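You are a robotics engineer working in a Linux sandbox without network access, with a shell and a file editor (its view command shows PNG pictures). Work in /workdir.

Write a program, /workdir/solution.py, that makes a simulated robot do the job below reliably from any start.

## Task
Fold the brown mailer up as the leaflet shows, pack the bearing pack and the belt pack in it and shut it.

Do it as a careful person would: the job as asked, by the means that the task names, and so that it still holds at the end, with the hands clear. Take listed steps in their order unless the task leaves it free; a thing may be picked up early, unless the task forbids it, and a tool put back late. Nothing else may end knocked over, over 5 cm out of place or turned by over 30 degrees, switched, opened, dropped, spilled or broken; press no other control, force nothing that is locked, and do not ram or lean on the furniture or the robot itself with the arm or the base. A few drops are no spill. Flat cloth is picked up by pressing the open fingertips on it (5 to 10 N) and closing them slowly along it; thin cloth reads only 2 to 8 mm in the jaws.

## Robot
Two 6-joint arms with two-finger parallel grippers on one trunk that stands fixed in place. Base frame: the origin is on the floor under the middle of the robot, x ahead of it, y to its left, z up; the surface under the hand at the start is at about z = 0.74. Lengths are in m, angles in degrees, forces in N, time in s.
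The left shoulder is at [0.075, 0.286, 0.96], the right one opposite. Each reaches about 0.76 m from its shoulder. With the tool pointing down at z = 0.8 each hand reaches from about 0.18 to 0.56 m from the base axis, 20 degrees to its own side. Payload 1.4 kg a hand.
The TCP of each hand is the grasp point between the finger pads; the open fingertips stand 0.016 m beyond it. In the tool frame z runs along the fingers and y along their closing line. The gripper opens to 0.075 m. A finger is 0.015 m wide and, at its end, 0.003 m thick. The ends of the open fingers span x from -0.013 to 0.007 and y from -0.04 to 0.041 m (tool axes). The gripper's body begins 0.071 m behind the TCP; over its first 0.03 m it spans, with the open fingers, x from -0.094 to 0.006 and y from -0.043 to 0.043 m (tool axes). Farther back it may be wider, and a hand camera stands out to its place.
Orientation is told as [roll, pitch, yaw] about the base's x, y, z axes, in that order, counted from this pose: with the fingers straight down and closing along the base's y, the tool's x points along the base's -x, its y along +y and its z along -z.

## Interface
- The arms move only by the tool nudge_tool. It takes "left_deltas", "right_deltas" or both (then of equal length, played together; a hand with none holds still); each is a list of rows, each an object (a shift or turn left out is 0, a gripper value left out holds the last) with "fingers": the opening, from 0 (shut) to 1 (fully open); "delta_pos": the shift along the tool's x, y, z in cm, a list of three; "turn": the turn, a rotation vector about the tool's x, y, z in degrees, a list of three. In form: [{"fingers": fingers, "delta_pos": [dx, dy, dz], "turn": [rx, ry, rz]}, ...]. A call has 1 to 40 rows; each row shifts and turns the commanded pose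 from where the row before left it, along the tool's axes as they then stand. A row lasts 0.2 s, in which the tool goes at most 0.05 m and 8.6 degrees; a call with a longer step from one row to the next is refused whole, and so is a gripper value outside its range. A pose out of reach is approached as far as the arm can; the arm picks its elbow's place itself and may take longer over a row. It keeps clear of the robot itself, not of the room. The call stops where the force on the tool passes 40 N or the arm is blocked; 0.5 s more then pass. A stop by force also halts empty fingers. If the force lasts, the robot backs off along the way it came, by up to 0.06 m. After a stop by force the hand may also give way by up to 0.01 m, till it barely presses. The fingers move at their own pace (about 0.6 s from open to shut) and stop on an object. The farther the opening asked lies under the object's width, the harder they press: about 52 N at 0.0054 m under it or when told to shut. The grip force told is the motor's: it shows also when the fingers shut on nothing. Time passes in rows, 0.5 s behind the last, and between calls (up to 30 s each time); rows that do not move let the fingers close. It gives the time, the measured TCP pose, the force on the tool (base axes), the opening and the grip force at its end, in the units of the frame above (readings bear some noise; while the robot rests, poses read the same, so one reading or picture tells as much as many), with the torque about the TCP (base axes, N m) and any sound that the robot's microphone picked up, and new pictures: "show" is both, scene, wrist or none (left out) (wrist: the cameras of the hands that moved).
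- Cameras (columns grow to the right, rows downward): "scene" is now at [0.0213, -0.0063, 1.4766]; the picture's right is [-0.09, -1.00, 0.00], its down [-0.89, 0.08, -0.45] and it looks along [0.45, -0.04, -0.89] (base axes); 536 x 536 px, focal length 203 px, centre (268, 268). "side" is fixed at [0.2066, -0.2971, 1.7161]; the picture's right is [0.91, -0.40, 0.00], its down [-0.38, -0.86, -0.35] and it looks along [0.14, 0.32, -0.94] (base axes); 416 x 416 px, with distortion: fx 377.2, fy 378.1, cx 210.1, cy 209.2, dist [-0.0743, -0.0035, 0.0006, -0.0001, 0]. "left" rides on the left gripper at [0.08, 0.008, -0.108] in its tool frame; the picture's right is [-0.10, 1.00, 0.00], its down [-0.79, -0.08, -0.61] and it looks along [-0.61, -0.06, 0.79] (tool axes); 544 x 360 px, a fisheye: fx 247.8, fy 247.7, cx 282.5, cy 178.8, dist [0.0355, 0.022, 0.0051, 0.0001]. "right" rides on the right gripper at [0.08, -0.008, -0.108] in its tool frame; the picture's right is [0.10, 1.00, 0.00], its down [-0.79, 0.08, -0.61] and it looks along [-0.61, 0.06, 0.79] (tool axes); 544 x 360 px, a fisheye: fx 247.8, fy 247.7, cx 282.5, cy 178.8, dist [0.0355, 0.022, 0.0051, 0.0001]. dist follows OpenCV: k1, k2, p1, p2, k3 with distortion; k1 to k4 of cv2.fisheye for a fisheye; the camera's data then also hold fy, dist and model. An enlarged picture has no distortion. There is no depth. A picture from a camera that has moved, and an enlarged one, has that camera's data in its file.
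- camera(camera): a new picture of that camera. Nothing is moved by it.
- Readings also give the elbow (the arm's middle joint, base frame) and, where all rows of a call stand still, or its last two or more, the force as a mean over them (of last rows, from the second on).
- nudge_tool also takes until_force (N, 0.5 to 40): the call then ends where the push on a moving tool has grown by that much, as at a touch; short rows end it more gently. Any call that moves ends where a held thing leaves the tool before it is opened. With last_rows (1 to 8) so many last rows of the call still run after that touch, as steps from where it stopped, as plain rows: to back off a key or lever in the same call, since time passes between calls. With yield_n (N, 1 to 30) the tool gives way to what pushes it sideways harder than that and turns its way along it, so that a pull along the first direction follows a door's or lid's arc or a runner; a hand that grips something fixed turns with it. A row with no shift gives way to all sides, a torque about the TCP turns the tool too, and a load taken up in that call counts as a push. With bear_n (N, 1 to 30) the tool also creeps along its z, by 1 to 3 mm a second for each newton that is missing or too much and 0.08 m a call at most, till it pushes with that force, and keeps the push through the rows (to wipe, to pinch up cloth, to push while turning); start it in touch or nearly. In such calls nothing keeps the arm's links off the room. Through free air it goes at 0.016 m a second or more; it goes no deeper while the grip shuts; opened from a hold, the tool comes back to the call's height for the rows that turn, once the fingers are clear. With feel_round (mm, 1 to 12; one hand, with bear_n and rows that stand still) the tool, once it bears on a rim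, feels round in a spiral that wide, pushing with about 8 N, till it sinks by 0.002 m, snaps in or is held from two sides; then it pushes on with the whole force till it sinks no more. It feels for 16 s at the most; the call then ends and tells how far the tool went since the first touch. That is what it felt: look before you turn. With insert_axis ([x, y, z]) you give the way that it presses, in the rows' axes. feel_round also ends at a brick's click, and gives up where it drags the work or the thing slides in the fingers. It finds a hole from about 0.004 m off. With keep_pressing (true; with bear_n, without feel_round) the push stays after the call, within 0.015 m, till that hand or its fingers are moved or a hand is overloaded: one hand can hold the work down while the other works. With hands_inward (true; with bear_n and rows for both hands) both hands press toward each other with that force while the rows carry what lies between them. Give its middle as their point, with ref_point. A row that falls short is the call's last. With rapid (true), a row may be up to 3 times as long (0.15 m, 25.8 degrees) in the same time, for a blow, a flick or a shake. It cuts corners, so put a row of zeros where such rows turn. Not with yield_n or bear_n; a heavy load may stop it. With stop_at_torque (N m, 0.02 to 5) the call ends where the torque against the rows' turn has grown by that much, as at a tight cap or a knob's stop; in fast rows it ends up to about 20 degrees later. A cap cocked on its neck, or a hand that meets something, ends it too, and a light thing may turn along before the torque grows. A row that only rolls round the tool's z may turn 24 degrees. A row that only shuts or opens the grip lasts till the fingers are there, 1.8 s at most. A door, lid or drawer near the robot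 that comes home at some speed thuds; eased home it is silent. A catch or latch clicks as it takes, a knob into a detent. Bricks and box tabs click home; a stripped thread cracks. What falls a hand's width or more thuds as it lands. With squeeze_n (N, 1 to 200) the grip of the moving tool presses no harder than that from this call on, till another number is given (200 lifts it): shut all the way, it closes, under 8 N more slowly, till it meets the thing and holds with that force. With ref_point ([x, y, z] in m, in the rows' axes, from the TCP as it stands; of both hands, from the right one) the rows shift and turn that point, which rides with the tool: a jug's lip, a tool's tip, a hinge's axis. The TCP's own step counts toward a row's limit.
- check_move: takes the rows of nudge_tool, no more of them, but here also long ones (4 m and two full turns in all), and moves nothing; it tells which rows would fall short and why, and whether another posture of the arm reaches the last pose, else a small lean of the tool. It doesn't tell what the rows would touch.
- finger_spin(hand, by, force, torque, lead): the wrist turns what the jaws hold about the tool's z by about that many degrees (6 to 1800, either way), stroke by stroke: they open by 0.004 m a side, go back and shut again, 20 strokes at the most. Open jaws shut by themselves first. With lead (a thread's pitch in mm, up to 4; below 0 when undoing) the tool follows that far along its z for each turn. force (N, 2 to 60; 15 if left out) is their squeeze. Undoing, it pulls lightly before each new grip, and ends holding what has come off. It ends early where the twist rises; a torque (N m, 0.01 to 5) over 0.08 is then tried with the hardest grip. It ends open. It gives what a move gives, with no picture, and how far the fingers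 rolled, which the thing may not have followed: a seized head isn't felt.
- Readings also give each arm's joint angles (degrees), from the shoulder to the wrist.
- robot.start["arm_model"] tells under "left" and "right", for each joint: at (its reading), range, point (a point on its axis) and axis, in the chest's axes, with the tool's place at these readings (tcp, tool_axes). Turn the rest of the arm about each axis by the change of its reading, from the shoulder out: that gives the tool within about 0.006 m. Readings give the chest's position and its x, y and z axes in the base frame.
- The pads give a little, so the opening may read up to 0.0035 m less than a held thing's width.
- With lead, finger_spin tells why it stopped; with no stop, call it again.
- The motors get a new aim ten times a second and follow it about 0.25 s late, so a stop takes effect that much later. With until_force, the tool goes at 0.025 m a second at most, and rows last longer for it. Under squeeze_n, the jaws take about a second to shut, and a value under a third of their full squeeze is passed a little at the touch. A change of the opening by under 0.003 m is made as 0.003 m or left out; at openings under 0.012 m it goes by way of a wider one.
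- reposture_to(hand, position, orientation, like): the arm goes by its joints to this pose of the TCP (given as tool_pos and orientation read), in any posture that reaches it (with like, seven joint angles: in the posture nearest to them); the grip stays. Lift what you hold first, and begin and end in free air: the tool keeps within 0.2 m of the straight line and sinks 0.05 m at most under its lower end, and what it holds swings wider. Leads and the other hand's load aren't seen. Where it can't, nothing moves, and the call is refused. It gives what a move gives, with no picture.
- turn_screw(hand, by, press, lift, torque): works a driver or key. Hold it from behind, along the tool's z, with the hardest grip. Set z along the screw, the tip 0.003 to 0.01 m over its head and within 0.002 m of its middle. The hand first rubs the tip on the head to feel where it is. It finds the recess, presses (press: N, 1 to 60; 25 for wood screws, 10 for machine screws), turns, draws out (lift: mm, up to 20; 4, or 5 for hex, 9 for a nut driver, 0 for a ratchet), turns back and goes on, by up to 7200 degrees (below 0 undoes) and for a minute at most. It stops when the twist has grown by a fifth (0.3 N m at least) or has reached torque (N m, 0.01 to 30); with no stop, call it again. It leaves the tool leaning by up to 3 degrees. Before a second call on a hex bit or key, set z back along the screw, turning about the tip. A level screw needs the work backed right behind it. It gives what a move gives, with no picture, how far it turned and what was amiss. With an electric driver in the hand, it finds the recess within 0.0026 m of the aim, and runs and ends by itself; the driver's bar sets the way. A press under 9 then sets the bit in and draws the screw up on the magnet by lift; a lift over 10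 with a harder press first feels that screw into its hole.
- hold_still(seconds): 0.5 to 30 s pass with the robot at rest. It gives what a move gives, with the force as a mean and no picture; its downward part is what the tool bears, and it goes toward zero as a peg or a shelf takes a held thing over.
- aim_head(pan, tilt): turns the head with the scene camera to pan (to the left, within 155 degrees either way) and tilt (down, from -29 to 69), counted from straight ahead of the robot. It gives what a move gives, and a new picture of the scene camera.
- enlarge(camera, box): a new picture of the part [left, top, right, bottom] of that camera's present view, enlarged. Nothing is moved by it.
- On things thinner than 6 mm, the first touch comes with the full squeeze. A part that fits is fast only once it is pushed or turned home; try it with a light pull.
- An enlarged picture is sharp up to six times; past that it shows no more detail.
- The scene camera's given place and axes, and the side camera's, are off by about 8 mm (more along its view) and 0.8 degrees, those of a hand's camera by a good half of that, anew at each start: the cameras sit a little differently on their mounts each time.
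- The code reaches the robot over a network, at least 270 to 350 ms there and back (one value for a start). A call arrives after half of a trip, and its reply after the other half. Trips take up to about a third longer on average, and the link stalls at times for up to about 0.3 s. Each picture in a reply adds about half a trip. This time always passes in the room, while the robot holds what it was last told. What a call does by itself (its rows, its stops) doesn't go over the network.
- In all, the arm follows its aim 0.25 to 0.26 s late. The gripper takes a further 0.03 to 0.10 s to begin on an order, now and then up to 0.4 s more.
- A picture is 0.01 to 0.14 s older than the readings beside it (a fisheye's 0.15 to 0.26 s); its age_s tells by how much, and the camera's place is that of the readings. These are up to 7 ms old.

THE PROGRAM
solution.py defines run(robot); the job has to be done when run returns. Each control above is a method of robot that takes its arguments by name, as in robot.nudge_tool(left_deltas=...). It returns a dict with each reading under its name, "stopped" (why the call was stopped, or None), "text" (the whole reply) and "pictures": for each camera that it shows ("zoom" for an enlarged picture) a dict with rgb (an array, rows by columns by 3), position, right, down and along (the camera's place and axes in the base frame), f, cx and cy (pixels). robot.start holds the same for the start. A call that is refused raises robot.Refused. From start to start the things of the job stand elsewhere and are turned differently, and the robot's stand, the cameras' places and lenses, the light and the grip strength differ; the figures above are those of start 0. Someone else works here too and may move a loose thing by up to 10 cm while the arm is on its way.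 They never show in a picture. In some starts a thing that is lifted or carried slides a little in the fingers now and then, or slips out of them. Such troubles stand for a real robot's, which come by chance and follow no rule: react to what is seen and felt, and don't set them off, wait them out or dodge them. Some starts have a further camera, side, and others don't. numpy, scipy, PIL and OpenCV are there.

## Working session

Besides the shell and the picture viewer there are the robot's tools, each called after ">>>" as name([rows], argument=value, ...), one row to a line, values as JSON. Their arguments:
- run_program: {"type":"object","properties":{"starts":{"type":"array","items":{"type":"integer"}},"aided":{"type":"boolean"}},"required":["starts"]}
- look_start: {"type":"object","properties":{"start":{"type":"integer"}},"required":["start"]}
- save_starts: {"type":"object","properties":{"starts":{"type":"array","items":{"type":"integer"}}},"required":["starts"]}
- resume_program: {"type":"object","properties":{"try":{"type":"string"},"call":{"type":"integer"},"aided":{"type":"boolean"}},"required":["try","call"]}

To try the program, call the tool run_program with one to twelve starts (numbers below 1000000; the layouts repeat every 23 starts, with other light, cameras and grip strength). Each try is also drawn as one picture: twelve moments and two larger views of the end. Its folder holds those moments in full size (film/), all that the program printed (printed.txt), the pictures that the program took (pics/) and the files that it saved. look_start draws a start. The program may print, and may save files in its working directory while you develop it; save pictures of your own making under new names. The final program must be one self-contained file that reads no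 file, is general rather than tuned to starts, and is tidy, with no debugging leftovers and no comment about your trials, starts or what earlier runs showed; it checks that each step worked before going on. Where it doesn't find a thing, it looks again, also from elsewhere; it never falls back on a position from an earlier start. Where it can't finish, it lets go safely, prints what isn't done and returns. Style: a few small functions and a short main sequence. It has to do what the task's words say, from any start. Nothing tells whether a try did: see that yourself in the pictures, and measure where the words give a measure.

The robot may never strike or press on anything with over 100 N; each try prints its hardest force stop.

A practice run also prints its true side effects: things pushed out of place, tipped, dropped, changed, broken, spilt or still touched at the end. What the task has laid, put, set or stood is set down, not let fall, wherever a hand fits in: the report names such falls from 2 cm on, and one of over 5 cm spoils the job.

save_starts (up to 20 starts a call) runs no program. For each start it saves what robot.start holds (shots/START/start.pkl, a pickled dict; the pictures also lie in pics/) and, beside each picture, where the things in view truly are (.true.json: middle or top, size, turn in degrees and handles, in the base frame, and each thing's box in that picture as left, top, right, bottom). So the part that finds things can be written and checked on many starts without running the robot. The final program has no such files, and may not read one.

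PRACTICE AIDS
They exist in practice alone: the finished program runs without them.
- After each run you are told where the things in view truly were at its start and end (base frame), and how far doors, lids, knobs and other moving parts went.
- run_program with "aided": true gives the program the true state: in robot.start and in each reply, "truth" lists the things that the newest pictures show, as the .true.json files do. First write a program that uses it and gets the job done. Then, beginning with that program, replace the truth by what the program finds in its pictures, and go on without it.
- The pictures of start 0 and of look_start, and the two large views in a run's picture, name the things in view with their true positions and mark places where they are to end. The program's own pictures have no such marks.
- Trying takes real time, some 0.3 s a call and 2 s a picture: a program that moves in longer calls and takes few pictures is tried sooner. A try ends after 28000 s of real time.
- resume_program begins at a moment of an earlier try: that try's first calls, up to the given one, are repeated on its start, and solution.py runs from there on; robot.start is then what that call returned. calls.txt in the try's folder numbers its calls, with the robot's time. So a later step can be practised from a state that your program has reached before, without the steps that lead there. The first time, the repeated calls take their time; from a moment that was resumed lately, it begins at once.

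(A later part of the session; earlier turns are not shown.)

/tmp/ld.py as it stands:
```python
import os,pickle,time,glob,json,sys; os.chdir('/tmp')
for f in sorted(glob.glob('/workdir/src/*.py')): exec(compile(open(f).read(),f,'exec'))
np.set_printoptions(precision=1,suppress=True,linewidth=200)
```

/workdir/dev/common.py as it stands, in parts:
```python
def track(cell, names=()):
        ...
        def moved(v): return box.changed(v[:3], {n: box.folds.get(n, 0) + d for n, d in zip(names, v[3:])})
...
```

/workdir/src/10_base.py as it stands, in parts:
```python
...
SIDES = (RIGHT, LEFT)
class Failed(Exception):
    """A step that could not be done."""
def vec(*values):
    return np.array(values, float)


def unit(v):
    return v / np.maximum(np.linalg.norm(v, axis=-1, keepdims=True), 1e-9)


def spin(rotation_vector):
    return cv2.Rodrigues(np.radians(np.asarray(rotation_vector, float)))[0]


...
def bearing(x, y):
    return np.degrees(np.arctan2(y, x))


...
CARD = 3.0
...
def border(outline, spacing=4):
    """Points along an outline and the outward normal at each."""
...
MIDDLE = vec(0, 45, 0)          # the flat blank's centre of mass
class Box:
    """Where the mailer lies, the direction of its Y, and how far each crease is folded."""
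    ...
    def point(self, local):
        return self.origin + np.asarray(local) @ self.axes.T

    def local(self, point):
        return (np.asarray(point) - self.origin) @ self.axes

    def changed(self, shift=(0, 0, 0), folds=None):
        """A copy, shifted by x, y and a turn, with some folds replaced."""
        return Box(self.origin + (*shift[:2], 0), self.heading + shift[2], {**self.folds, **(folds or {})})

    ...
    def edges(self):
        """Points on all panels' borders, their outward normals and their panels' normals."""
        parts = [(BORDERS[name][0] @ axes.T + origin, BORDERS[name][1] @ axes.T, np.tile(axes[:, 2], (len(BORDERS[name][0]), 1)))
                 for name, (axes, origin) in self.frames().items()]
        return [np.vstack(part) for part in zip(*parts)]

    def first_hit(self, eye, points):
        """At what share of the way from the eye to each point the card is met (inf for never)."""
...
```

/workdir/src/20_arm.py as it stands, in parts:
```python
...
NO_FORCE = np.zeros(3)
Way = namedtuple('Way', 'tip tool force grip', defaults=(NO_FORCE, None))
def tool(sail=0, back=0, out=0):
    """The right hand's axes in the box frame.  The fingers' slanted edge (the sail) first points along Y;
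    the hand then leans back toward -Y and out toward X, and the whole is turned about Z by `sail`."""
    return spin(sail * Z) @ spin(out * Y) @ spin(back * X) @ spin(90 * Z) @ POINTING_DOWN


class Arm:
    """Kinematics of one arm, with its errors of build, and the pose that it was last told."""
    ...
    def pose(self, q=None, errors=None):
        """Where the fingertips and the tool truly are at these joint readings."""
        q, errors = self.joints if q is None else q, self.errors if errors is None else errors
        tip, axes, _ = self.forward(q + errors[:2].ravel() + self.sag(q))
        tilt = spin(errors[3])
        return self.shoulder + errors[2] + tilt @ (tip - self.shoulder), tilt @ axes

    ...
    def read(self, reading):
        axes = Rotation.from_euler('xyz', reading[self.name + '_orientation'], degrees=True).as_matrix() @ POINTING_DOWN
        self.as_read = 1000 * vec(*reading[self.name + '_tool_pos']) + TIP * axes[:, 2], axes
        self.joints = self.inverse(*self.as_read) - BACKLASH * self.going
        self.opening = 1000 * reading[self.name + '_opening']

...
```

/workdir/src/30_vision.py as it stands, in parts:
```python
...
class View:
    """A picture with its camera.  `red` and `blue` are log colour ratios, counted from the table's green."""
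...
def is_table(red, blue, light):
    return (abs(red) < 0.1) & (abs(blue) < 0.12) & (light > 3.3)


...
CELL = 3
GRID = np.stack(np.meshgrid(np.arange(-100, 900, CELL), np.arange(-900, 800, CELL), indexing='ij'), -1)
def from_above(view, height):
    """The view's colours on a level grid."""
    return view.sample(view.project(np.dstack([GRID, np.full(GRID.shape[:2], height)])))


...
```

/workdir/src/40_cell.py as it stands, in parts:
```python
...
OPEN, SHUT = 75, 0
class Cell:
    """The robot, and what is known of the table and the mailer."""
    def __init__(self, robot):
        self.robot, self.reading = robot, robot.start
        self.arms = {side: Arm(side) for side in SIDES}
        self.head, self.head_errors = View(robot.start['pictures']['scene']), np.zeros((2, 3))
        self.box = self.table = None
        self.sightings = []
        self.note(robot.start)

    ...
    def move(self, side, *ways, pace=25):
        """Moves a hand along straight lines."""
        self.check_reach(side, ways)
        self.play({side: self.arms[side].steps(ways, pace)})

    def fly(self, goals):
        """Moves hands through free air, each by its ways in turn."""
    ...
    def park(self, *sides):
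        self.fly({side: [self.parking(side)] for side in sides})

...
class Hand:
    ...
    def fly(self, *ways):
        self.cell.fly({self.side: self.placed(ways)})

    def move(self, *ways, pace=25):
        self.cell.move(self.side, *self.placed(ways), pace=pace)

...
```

View /tmp/a.png

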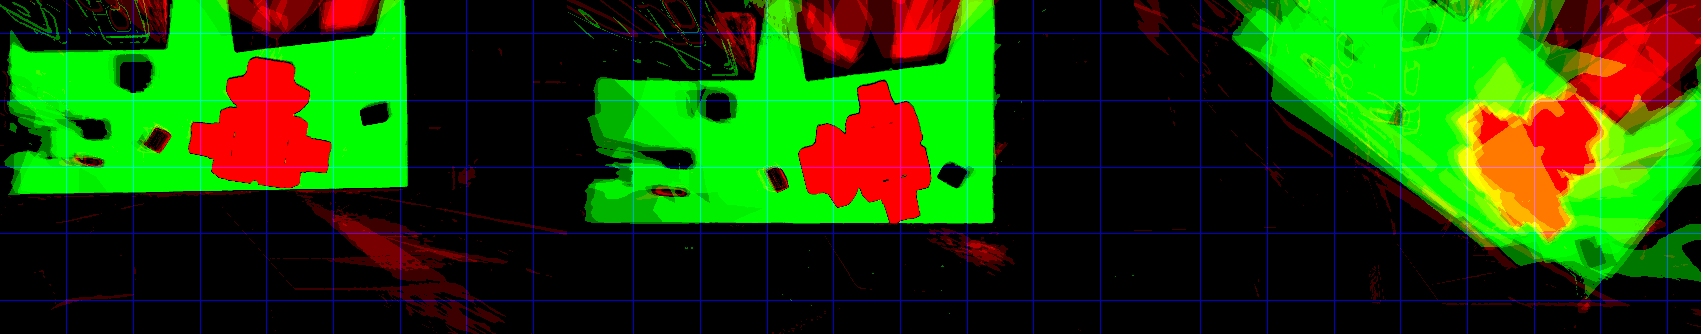

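```bash
cd /workdir; cat > src/45_table.py <<'EOF'
# ---------------------------------------------------------------- the table, and dragging the mailer about on it
# Places on the table are complex numbers here.

def flat(points):
    return points[..., 0] + 1j * points[..., 1]


def raised(place, height):
    return vec(place.real, place.imag, height)


class Table:
    """The table's front edge and right end, and the room on it."""

    def __init__(self, views, box):
        green = np.any([is_table(*from_above(view, box.origin[2])) for view in views], 0).astype('uint8')
        _, labels, stats, _ = cv2.connectedComponentsWithStats(cv2.morphologyEx(green, cv2.MORPH_OPEN, np.ones((5, 5))))
        top = labels == 1 + stats[1:, cv2.CC_STAT_AREA].argmax()
        hull = flat(cv2.convexHull(GRID[top].astype('float32'))[:, 0].astype(float))
        sides = np.roll(hull, -1) - hull
        inward = 1j * sides / abs(sides)
        front = (abs(sides) * ((hull / inward).real > 0)).argmax()
        self.inward, self.edge = inward[front], (hull[front] / inward[front]).real - CELL / 2
        self.end = np.percentile((flat(GRID[top]) / self.inward).imag, 0.3)
        under_card = np.isfinite(box.first_hit(box.origin + 1e5 * Z, np.c_[GRID.reshape(-1, 2), np.zeros(top.size)]))
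        self.free = top | (self.depth(flat(GRID)) < 8) | (cv2.dilate(under_card.reshape(top.shape).astype('uint8'), np.ones((7, 7))) > 0)
        self.clear(0, 0)

    def depth(self, places):
        """How far behind the front edge."""
        return (places / self.inward).real - self.edge

    def from_end(self, places):
        """How far to the left of the right end, where a wall stands."""
        return (places / self.inward).imag - self.end

    def clear(self, place, radius):
        self.free |= abs(flat(GRID) - place) < radius
        self.distances = CELL * cv2.distanceTransform(self.free.astype('uint8'), cv2.DIST_L2, 5)

    def room(self, places):
        """How far it is to the nearest thing that is not to be moved."""
        index = [np.clip(((part - first) / CELL + 0.5).astype(int), 0, size - 1)
                 for part, first, size in zip((places.real, places.imag), GRID[0, 0], GRID.shape)]
        return np.minimum(self.distances[tuple(index)], self.from_end(places))


GYRATION, DRAG_FORCE, CARD_FRICTION = 150, 6, 0.35
DRAG_SPOTS = np.array([complex(x, y) for x in range(-180, 181, 30) for y in range(-30, 31, 30) if abs(x) != 90] +
                      [complex(x, y) for x in range(-60, 61, 30) for y in (-85, 80, 125, 155, 185)])


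def footprint(box):
    """Points of the mailer's outline seen from above, from its centre of mass."""
    hull = cv2.convexHull(box.local(box.edges()[0])[:, :2].astype('float32'))[:, 0]
    return flat(border(cv2.approxPolyDP(hull, 3, True)[:, 0].astype(float), 22)[0] - MIDDLE)


def centre_and_turn(box):
    return flat(box.point(MIDDLE)), flat(box.axes[:, 0])


def room_for(cell, places):
    return np.min([cell.table.room(places)] + [abs(places - flat(pack.origin)) - 40 for pack in cell.packs.values()], 0)


def way_to_go(centre, turn, goal):
    """About how far the mailer has yet to be dragged; turning it also shifts it."""
    goal_centre, goal_turn = centre_and_turn(goal)
    shift, swing = abs(centre - goal_centre), 125 * abs(np.angle(turn / goal_turn))
    return np.maximum(shift, swing) + 0.3 * (shift + swing)


def plan_stroke(cell, goal):
    """The best stroke of one fingertip, behind which the card trails: the hand, the tip's path and the mailer after it."""
    table, box = cell.table, cell.box
    centre, turn = centre_and_turn(box)
    spots = DRAG_SPOTS[(DRAG_SPOTS.imag < 40) | (box.folds.get('back', 0) < 5)]
    lever = (spots - flat(MIDDLE))[:, None, None]
    pull, length = np.exp(1j * np.radians(np.arange(0, 360, 15)))[:, None], np.r_[0:40:5, 40:320:10]
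    rate = (pull * lever.conj()).imag / (abs(lever) ** 2 + GYRATION ** 2) + 1e-9
    turns = turn * np.exp(1j * rate * length)
    centres = centre + (pull - 1j * rate * lever) * (turns - turn) / (1j * rate)
    tips = centres + turns * lever
    rooms = np.min([room_for(cell, centres + turns * point) for point in footprint(box)], 0)
    safe = ((rooms >= min(14, rooms[0, 0, 0] - 3)) & (table.depth(centres) > min(60, table.depth(centre) - 3))
            & (table.depth(tips) > 12) & (table.from_end(tips) > 90) & (tips.real > 205))
    costs = []
    for side in SIDES:
        reach = tips - flat(cell.arms[side].shoulder)
        fine = safe & (abs(reach) > 220) & (abs(reach) < 620) & (table.room(tips + 60 * reach / abs(reach)) > 25)
        costs.append(np.where(np.cumprod(fine, -1), way_to_go(centres, turns, goal) + 0.03 * length + 0.01 * abs(reach), np.inf))
    hand, spot, way, end = np.unravel_index(np.argmin(costs), np.shape(costs))
    if end == 0:
        raise Failed('there is no room to move the mailer')
    after = box.changed((0, 0, np.degrees(np.angle(turns[spot, way, end] / turn))))
    after.origin += raised(centres[spot, way, end] - flat(after.point(MIDDLE)), 0)
    return SIDES[hand], tips[spot, way, :end + 1], after


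def reaching(arm, point, force=NO_FORCE):
    """A way to a point with the sail away from the shoulder, leaning back as far as the distance needs."""
    reach = (point - arm.shoulder)[:2]
    return Way(point, spin((bearing(*reach) - 90) * Z) @ tool(0, np.interp(np.linalg.norm(reach), (430, 630), (0, 38))), force, SHUT)


def drag(cell, side, path):
    """Presses a fingertip on the card and draws it along the path."""
    arm = cell.arms[side]
    points = [raised(place, cell.box.origin[2] + CARD) for place in path]
    cell.fly({side: [reaching(arm, points[0] + 45 * Z)]})
    cell.move(side, *[reaching(arm, points[0] + height * Z, -force * Z) for height, force in ((10, 0), (0, 0), (0, 0), (0, DRAG_FORCE))], pace=12)
    offset = (arm.pose()[0] - points[0]) * (1, 1, 0)
    cell.move(side, *[reaching(arm, b + offset, DRAG_FORCE * (CARD_FRICTION * unit(b - a) - Z)) for a, b in zip(points, points[1:])],
              reaching(arm, points[-1] + offset, DRAG_FORCE * (CARD_FRICTION * unit(points[-1] - points[-2]) - Z)),
              reaching(arm, points[-1] + offset), reaching(arm, points[-1] + offset + 45 * Z), pace=15)
    cell.park(side)


def place_mailer(cell, goal, tolerance):
    for _ in range(16):
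        if way_to_go(*centre_and_turn(cell.box), goal) < tolerance:
            return
        side, path, after = plan_stroke(cell, goal)
        drag(cell, side, path)
        cell.box = after
        track(cell)
    raise Failed('the mailer could not be brought to its place')


EOF
sed -i 's/        self.sightings = \[\]/        self.sightings, self.packs = [], {}/' src/40_cell.py
cat >> /tmp/ld.py <<'EOF'
def loadviews(f):
    out=[]
    for lens,eye,axes,r,b,l in pickle.load(open(f,'rb')):
        v=View.__new__(View); v.lens,v.eye,v.axes=lens,eye,axes; v.red,v.blue,v.light=(x.astype('float32') for x in (r,b,l)); out.append(v)
    return out
EOF
cat > /tmp/t4.py <<'EOF'
exec(open('/tmp/ld.py').read())
for st,box,packs in ((21,Box((456.4,20,739.9),-8.3),((484,314),(551,-329))),(7,Box((447,-163,740),104),((360,166),(377,-353)))):
    t0=time.time(); T=Table(loadviews(f'/workdir/runs/017_start{st}/views.pkl'),box); print(st,T.inward,T.edge,T.end,time.time()-t0)
    cell=Cell.__new__(Cell); cell.arms={s:Arm(s) for s in SIDES}; cell.table=T; cell.packs={i:Box((*p,740),0) for i,p in enumerate(packs)}
    for p in packs: T.clear(complex(*p),70)
    if st==21: pickle.dump(T.__dict__,open('/tmp/T21.pkl','wb'))
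    if st==7: cell.packs[0]=Box((330,300,740),0)
    for h in ((-8.3,) if st==21 else (104,180,-120)):
        cell.box=Box(box.origin,h) if h in (-8.3,104) else Box((*(vec(370,-30)-Box((0,0,0),h).point(MIDDLE)[:2]),740),h)
        goal=Box(raised((T.edge+62-20j)*T.inward,740),np.degrees(np.angle(T.inward)))
        for k in range(12):
            w=way_to_go(*centre_and_turn(cell.box),goal)
            if w<10: break
            t0=time.time(); side,path,cell.box=plan_stroke(cell,goal); print('  ',round(w),side,path[0].round(),path[-1].round(),len(path),cell.box.point(MIDDLE).round(),round(cell.box.heading),round(time.time()-t0,1))
        print('end',w)
EOF
python3 /tmp/t4.py
```

```text
21 (0.9997918184634463+0.020403914662519312j) 328.8393783861876 -431.70602642958346 0.8464498519897461
   96 -1 (431+54j) (360+18j) 13 [436. -10. 740.] 2 0.2
end 2.4410853180215146
7 (1+0j) 228.5 -483.0 0.7396438121795654
   337 -1 (338-221j) (264+66j) 36 [402.  34. 740.] 45 0.1
   153 1 (518-104j) (332-192j) 26 [329. -11. 740.] 6 0.1
   19 -1 (463+62j) (476+41j) 6 [337. -21. 740.] 1 0.1
end 3.2753204638281987
   521 1 (445+150j) (243+189j) 26 [296.   1. 740.] 218 0.1
   415 -1 (443-112j) (562+141j) 34 [383.  93. 740.] 271 0.1
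   289 1 (263+106j) (313-151j) 32 [400. -67. 740.] 321 0.1
   135 -1 (479+101j) (295+171j) 25 [331. -11. 740.] 357 0.1
   15 1 (280-128j) (290-139j) 4 [336. -19. 740.] 360 0.1
end 1.0288044731985226
   351 -1 (563-55j) (422+207j) 36 [295.  59. 740.] -63 0.1
   206 1 (304-93j) (472-103j) 22 [388.  24. 740.] -33 0.1
   114 -1 (448+199j) (293+169j) 21 [324. -14. 740.] -4 0.1
   19 1 (298-163j) (322-170j) 6 [336. -20. 740.] 0 0.1
end 1.0426356680626017
```

```bash
cd /workdir; ls; ls runs | tail -30; wc -l src/*.py dev/*.py
```

```text
dev
pics
runs
shots
solution.py
src
start0
003_start4
004_start6
005_start20
006_start21
007_start18
007_start21
008_start21
009_start21
010_start21
011_start21
012_start21
013_start21
014_start21
015_start6
016_start6
017_start13
017_start21
017_start7
018_start21
019_start21
020_start21
021_start21
022_start21
022_start7
023_start21
024_start21
025_start21
026_start21
  157 src/10_base.py
  143 src/20_arm.py
  160 src/30_vision.py
  132 src/40_cell.py
  130 src/45_table.py
   48 src/50_setup.py
   55 src/60_fold.py
   15 dev/common.py
   21 dev/e1.py
   24 dev/e2.py
   21 dev/e3.py
   16 dev/e4.py
   60 dev/hook.py
   29 dev/kin.py
   98 dev/lib0.py
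   90 dev/lib1.py
   29 dev/mk.py
   28 dev/model.py
   16 dev/sheet.py
    8 dev/x.py
 1280 total
```

```bash
cd /workdir; cat src/10_base.py src/20_arm.py
```

```text
"""Folds the brown mailer as its leaflet shows, packs the two packs and shuts the lid.

Lengths are in mm, angles in degrees, forces in N.  The box frame has its origin on the table under the
middle of the box's floor, X to the box's right, Y toward its lid and Z up.  A side is +1 (right) or -1 (left).
"""
import copy
import re
from collections import namedtuple

import cv2
import numpy as np
from scipy.ndimage import map_coordinates
from scipy.optimize import least_squares
from scipy.spatial.transform import Rotation

X, Y, Z = np.eye(3)
RIGHT, LEFT = 1, -1
SIDES = (RIGHT, LEFT)


class Failed(Exception):
    """A step that could not be done."""


def vec(*values):
    return np.array(values, float)


def unit(v):
    return v / np.maximum(np.linalg.norm(v, axis=-1, keepdims=True), 1e-9)


def spin(rotation_vector):
    return cv2.Rodrigues(np.radians(np.asarray(rotation_vector, float)))[0]


def spin_of(matrix):
    return Rotation.from_matrix(matrix).as_rotvec(degrees=True)


def sin(angle):
    return np.sin(np.radians(angle))


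def cos(angle):
    return np.cos(np.radians(angle))


def bearing(x, y):
    return np.degrees(np.arctan2(y, x))


def wrap(angle):
    return (angle + 180) % 360 - 180


# ---------------------------------------------------------------- the mailer

CARD = 3.0
Panel = namedtuple('Panel', 'parent hinge axis outline')


def blank_panels():
    """The die line.  A panel is named by its kind, and by its side too if it comes in a pair."""
    def whole(half):
        return np.array(half + [(-x, y) for x, y in half[::-1]], float)

    def strip(x0, y0, x1, y1):
        return [(x0, -y0), (x1, -y1), (x1, y1), (x0, y0)]

    ear = [(85, 54.5), (129.5, 55), (133.4, 58.5), (133, 90.6), (110, 106.5), (85, 107.5)]
    wing = [(77, 113), (82, 113), (89, 116), (103, 126), (115.5, 140), (125.8, 156), (125.7, 188.5), (77, 205.7)]
    inner = [(153.1, 49.5), (208, 46.5), (208, 37), (210.6, 35.5), (210.6, 18.5), (208, 17)]
    panels = {
        'floor': Panel(None, 0 * X, X, whole([(88.2, -52.5), (88.2, 52.5)])),
        'front': Panel('floor', -52.5 * Y, -X, whole([(85, -52.5), (85, -110), (10.5, -110), (7.5, -102.5), (1, -99.5)])),
        'back': Panel('floor', 52.5 * Y, X, whole([(85, 52.5), (85, 110.5)])),
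        'lid': Panel('back', 110.5 * Y, X, whole([(77, 110.5), (77, 212.2)])),
        'tuck': Panel('lid', 212.2 * Y, X, whole([(72.5, 212.2), (72.5, 243), (70, 253), (62, 262), (52, 264.5)]))}
    for side in SIDES:
        for kind, parent, hinge, outline in (
                ('front ear', 'front', 85, [(x, -y) for x, y in ear]),
                ('back ear', 'back', 85, ear),
                ('wing', 'lid', 77, wing),
                ('outer', 'floor', 88.2, strip(88.2, 53.5, 146.3, 53.5)),
                ('rim', ('outer', side), 146.3, strip(146.3, 49.5, 153.1, 49.5)),
                ('inner', ('rim', side), 153.1, inner + [(x, -y) for x, y in inner[::-1]])):
            panels[kind, side] = Panel(parent, side * hinge * X, -side * Y, np.array(outline) * (side, 1.0))
    return panels


def border(outline, spacing=4):
    """Points along an outline and the outward normal at each."""
    turning = np.sign(cv2.contourArea(outline.astype('float32'), True))
    points, normals = [], []
    for a, b in zip(outline, np.roll(outline, -1, 0)):
        count = int(np.linalg.norm(b - a) / spacing)
        points += [[*(a + (b - a) * (i + 0.5) / count), 0] for i in range(count)]
        normals += [turning * unit(vec(b[1] - a[1], a[0] - b[0], 0))] * count
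    return np.array(points), np.array(normals)


def stencil(outline):
    mask = np.zeros((1200, 1200), 'uint8')
    return cv2.fillPoly(mask, [np.round(outline * 2 + 600).astype('int32')], 1).astype(bool)


PANELS = blank_panels()
BORDERS = {name: border(panel.outline) for name, panel in PANELS.items()}
STENCILS = {name: stencil(panel.outline) for name, panel in PANELS.items()}
MIDDLE = vec(0, 45, 0)          # the flat blank's centre of mass


class Box:
    """Where the mailer lies, the direction of its Y, and how far each crease is folded."""

    def __init__(self, origin, heading, folds=None):
        self.origin, self.heading, self.folds = np.array(origin, float), heading, dict(folds or {})
        self.axes = spin((heading - 90) * Z)

    def point(self, local):
        return self.origin + np.asarray(local) @ self.axes.T

    def local(self, point):
        return (np.asarray(point) - self.origin) @ self.axes

    def changed(self, shift=(0, 0, 0), folds=None):
        """A copy, shifted by x, y and a turn, with some folds replaced."""
        return Box(self.origin + (*shift[:2], 0), self.heading + shift[2], {**self.folds, **(folds or {})})

    def frames(self):
        """For each panel, the map from the die line to its mid-plane in the base frame."""
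        frames = {None: (self.axes, self.origin + CARD / 2 * Z)}
        for name, panel in PANELS.items():
            axes, origin = frames[panel.parent]
            fold = spin(panel.axis * self.folds.get(name, 0))
            frames[name] = axes @ fold, origin + axes @ (panel.hinge - fold @ panel.hinge)
        del frames[None]
        return frames

    def edges(self):
        """Points on all panels' borders, their outward normals and their panels' normals."""
        parts = [(BORDERS[name][0] @ axes.T + origin, BORDERS[name][1] @ axes.T, np.tile(axes[:, 2], (len(BORDERS[name][0]), 1)))
                 for name, (axes, origin) in self.frames().items()]
        return [np.vstack(part) for part in zip(*parts)]

    def first_hit(self, eye, points):
        """At what share of the way from the eye to each point the card is met (inf for never)."""
        nearest = np.full(len(points), np.inf)
        for name, (axes, origin) in self.frames().items():
            start, rays = (eye - origin) @ axes, (points - eye) @ axes
            share = -start[2] / (rays[:, 2] + 1e-9)
            u, v = np.clip((start[:2] + rays[:, :2] * share[:, None]) * 2 + 600.5, 0, 1199).astype(int).T
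            nearest = np.where(STENCILS[name][v, u] & (share > 0), np.minimum(nearest, share), nearest)
        return nearest


# ---------------------------------------------------------------- the arms

LIMITS = vec([-148, 173], [-88, 118], [2, 175], [-88, 88], [2, 178], [-118, 118])
UPPER_ARM, FOREARM, FOREARM_BEND, WRIST, HAND, HAND_OFFSET, TIP = 264, 252.3, 13.76, 74, 182.3, 44, 16
MOTOR_GIVE = np.degrees(0.001 / vec(60, 60, 50, 10, 10, 10))    # degrees per N mm; this shows in the readings
WRIST_GIVE = vec(0, 0, 0, 0.0012, 0.0012, 0.0012)               # degrees per N mm; this does not
FRICTION_LAG = vec(0.28, 0.3, 0.28, 0.7, 0.75, 0.75)            # by which an unloaded joint trails its command
LOAD_FRICTION = 0.12
WEIGHTS = vec(0, 26, 20, 9.8, 9.8, 9.8)                         # what each joint carries, reckoned at the hand
BACKLASH = 0.1
POINTING_DOWN = np.diag([-1.0, 1.0, -1.0])
NO_FORCE = np.zeros(3)
Way = namedtuple('Way', 'tip tool force grip', defaults=(NO_FORCE, None))


def tool(sail=0, back=0, out=0):
    """The right hand's axes in the box frame.  The fingers' slanted edge (the sail) first points along Y;
    the hand then leans back toward -Y and out toward X, and the whole is turned about Z by `sail`."""
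    return spin(sail * Z) @ spin(out * Y) @ spin(back * X) @ spin(90 * Z) @ POINTING_DOWN


class Arm:
    """Kinematics of one arm, with its errors of build, and the pose that it was last told."""

    def __init__(self, side):
        self.side, self.name = side, 'right' if side == RIGHT else 'left'
        self.shoulder = vec(60, -300 * side, 960)
        self.errors = np.zeros((6, 3))      # six joint zeros, base shift and turn, camera shift and turn
        self.friction, self.going = FRICTION_LAG.copy(), np.zeros(6)
        self.as_read = self.joints = self.opening = self.command = self.aim = self.turning_point = None

    def forward(self, q):
        """The fingertips' nominal place, the tool's axes, and the joints' levers for a force at a point."""
        out = vec(cos(q[0]), self.side * sin(q[0]), 0)
        across, pitch = np.cross(Z, out), q[1] + q[2] + q[3]

        def link(angle):
            return sin(angle) * out + cos(angle) * Z

        upper = self.shoulder + 20 * out
        elbow = upper + UPPER_ARM * link(q[1])
        fore = elbow + FOREARM * link(q[1] + q[2] - FOREARM_BEND)
        wrist = fore + WRIST * link(pitch)
        yaw_axis = self.side * link(pitch + 90)
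        axes = spin(yaw_axis * (q[4] - 90)) @ np.c_[link(pitch + 90), across, link(pitch)]
        axes = axes @ spin(self.side * q[5] * Z)
        tip = wrist + HAND * axes[:, 2] + HAND_OFFSET * axes[:, 0]
        joint_axes = [self.side * Z, across, across, across, yaw_axis, self.side * axes[:, 2]]
        return tip, axes, lambda point: np.cross(joint_axes, point - np.array([self.shoulder, upper, elbow, fore, wrist, wrist]))

    def inverse(self, tip, axes):
        wrist = tip - HAND * axes[:, 2] - HAND_OFFSET * axes[:, 0] - self.shoulder
        out = unit(wrist * (1, 1, 0))
        pitch = bearing(axes[2, 2], axes[:, 2] @ out) % 360
        yaw = np.degrees(np.arcsin(np.clip(axes[:, 2] @ vec(-out[1], out[0], 0), -1, 1)))
        unrolled = cos(pitch) * out - sin(pitch) * Z
        roll = bearing(unrolled @ axes[:, 0], -unrolled @ axes[:, 1])
        r, z = wrist @ out - 20 - WRIST * sin(pitch), wrist[2] - WRIST * cos(pitch)
        elbow = np.degrees(np.arccos(np.clip((r * r + z * z - UPPER_ARM ** 2 - FOREARM ** 2) / (2 * UPPER_ARM * FOREARM), -1, 1)))
        lift = bearing(z, r) - bearing(UPPER_ARM + FOREARM * cos(elbow), FOREARM * sin(elbow))
        elbow += FOREARM_BEND
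        return vec(self.side * bearing(*out[:2]), lift, elbow, pitch - lift - elbow, 90 - self.side * yaw, self.side * roll)

    def torques(self, q, force=NO_FORCE):
        """The joints' torques from the arm's weight, and for a push of the fingertips."""
        tip, axes, levers = self.forward(q)
        return -WEIGHTS * levers(tip - axes @ vec(35, 0, 140))[:, 2], levers(tip) @ force

    def sag(self, q):
        return WRIST_GIVE * self.torques(q)[0]

    def lag(self, q, force=NO_FORCE):
        weight, push = self.torques(q, force)
        return self.friction + LOAD_FRICTION * MOTOR_GIVE * abs(weight - push)

    def pose(self, q=None, errors=None):
        """Where the fingertips and the tool truly are at these joint readings."""
        q, errors = self.joints if q is None else q, self.errors if errors is None else errors
        tip, axes, _ = self.forward(q + errors[:2].ravel() + self.sag(q))
        tilt = spin(errors[3])
        return self.shoulder + errors[2] + tilt @ (tip - self.shoulder), tilt @ axes

    def solve(self, way):
        tilt = spin(-self.errors[3])
        q = self.inverse(self.shoulder + tilt @ (way.tip - self.shoulder - self.errors[2]), tilt @ way.tool)
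        return q - self.errors[:2].ravel() - self.sag(q)

    def margin(self, way):
        """How many degrees the joints have to spare at this pose; a nearly straight elbow counts as a limit."""
        q = self.solve(way)
        return min(np.min(q - LIMITS[:, 0]), np.min(LIMITS[:, 1] - q), (q[2] - FOREARM_BEND - 12) / 2)

    def read(self, reading):
        axes = Rotation.from_euler('xyz', reading[self.name + '_orientation'], degrees=True).as_matrix() @ POINTING_DOWN
        self.as_read = 1000 * vec(*reading[self.name + '_tool_pos']) + TIP * axes[:, 2], axes
        self.joints = self.inverse(*self.as_read) - BACKLASH * self.going
        self.opening = 1000 * reading[self.name + '_opening']

    def steps(self, ways, pace):
        """The poses, one for each row, on straight lines through the ways."""
        steps, last = [], self.aim
        for way in ways:
            turn = spin_of(last.tool.T @ way.tool)
            count = int(np.ceil(max(np.linalg.norm(way.tip - last.tip) / pace, np.linalg.norm(turn) / 7,
                                    np.linalg.norm(way.force - last.force) / 4, 1)))
            steps += [Way(last.tip + (way.tip - last.tip) * share, last.tool @ spin(turn * share),
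                          last.force + (way.force - last.force) * share, way.grip)
                      for share in np.arange(1, count + 1) / count]
            last = way
        return steps

    def glide(self, way):
        """The poses, one for each row, on a straight line in joint space."""
        start, end = self.solve(self.aim), self.solve(way)
        poses = [self.pose(start + (end - start) * share) for share in np.linspace(0, 1, 9)]
        count = 1 + int(8 * max(max(np.linalg.norm(b[0] - a[0]) / 44, np.linalg.norm(spin_of(a[1].T @ b[1])) / 7.8)
                                for a, b in zip(poses, poses[1:])))
        return [Way(*self.pose(start + (end - start) * i / count), grip=way.grip) for i in range(1, count)] + [way]

    def rows(self, steps):
        """Rows for the steps, each with the state after it.  The command leads each joint by its friction
        and by what the soft joint gives under the step's force."""
        rows, (point, axes), going, turning_point = [], self.command, self.going, self.turning_point
        for step in steps:
            q = self.solve(step)
            moving = (abs(q - turning_point) > 0.3) | ((q - turning_point) * going > 0)
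            going, turning_point = np.where(moving, np.sign(q - turning_point), going), np.where(moving, q, turning_point)
            told = q + going * self.lag(q, step.force) + (MOTOR_GIVE + WRIST_GIVE) * self.torques(q, step.force)[1]
            tip, new_axes, _ = self.forward(np.clip(told, LIMITS[:, 0] + 1, LIMITS[:, 1] - 1))
            shift, turn = (tip - TIP * new_axes[:, 2] - point) @ axes, spin_of(axes.T @ new_axes)
            share = 1 / max(1, np.linalg.norm(shift) / 49, np.linalg.norm(turn) / 8.5)
            point, axes = point + axes @ shift * share, axes @ spin(turn * share)
            row = {'delta_pos': list(shift * share / 10), 'turn': list(turn * share)}
            rows.append((row if step.grip is None else {**row, 'fingers': step.grip / 75}, ((point, axes), step, going, turning_point)))
        return rows

    def learn_lag(self, travel):
        """After a move through free air, notes how far the joints that moved have stayed behind."""
        point, axes = self.command
        behind = self.inverse(point + TIP * axes[:, 2], axes) - self.joints
        self.friction += 0.3 * np.clip(behind * self.going - self.lag(self.joints), -0.5, 0.5) * (travel * self.going > 1.5)
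```

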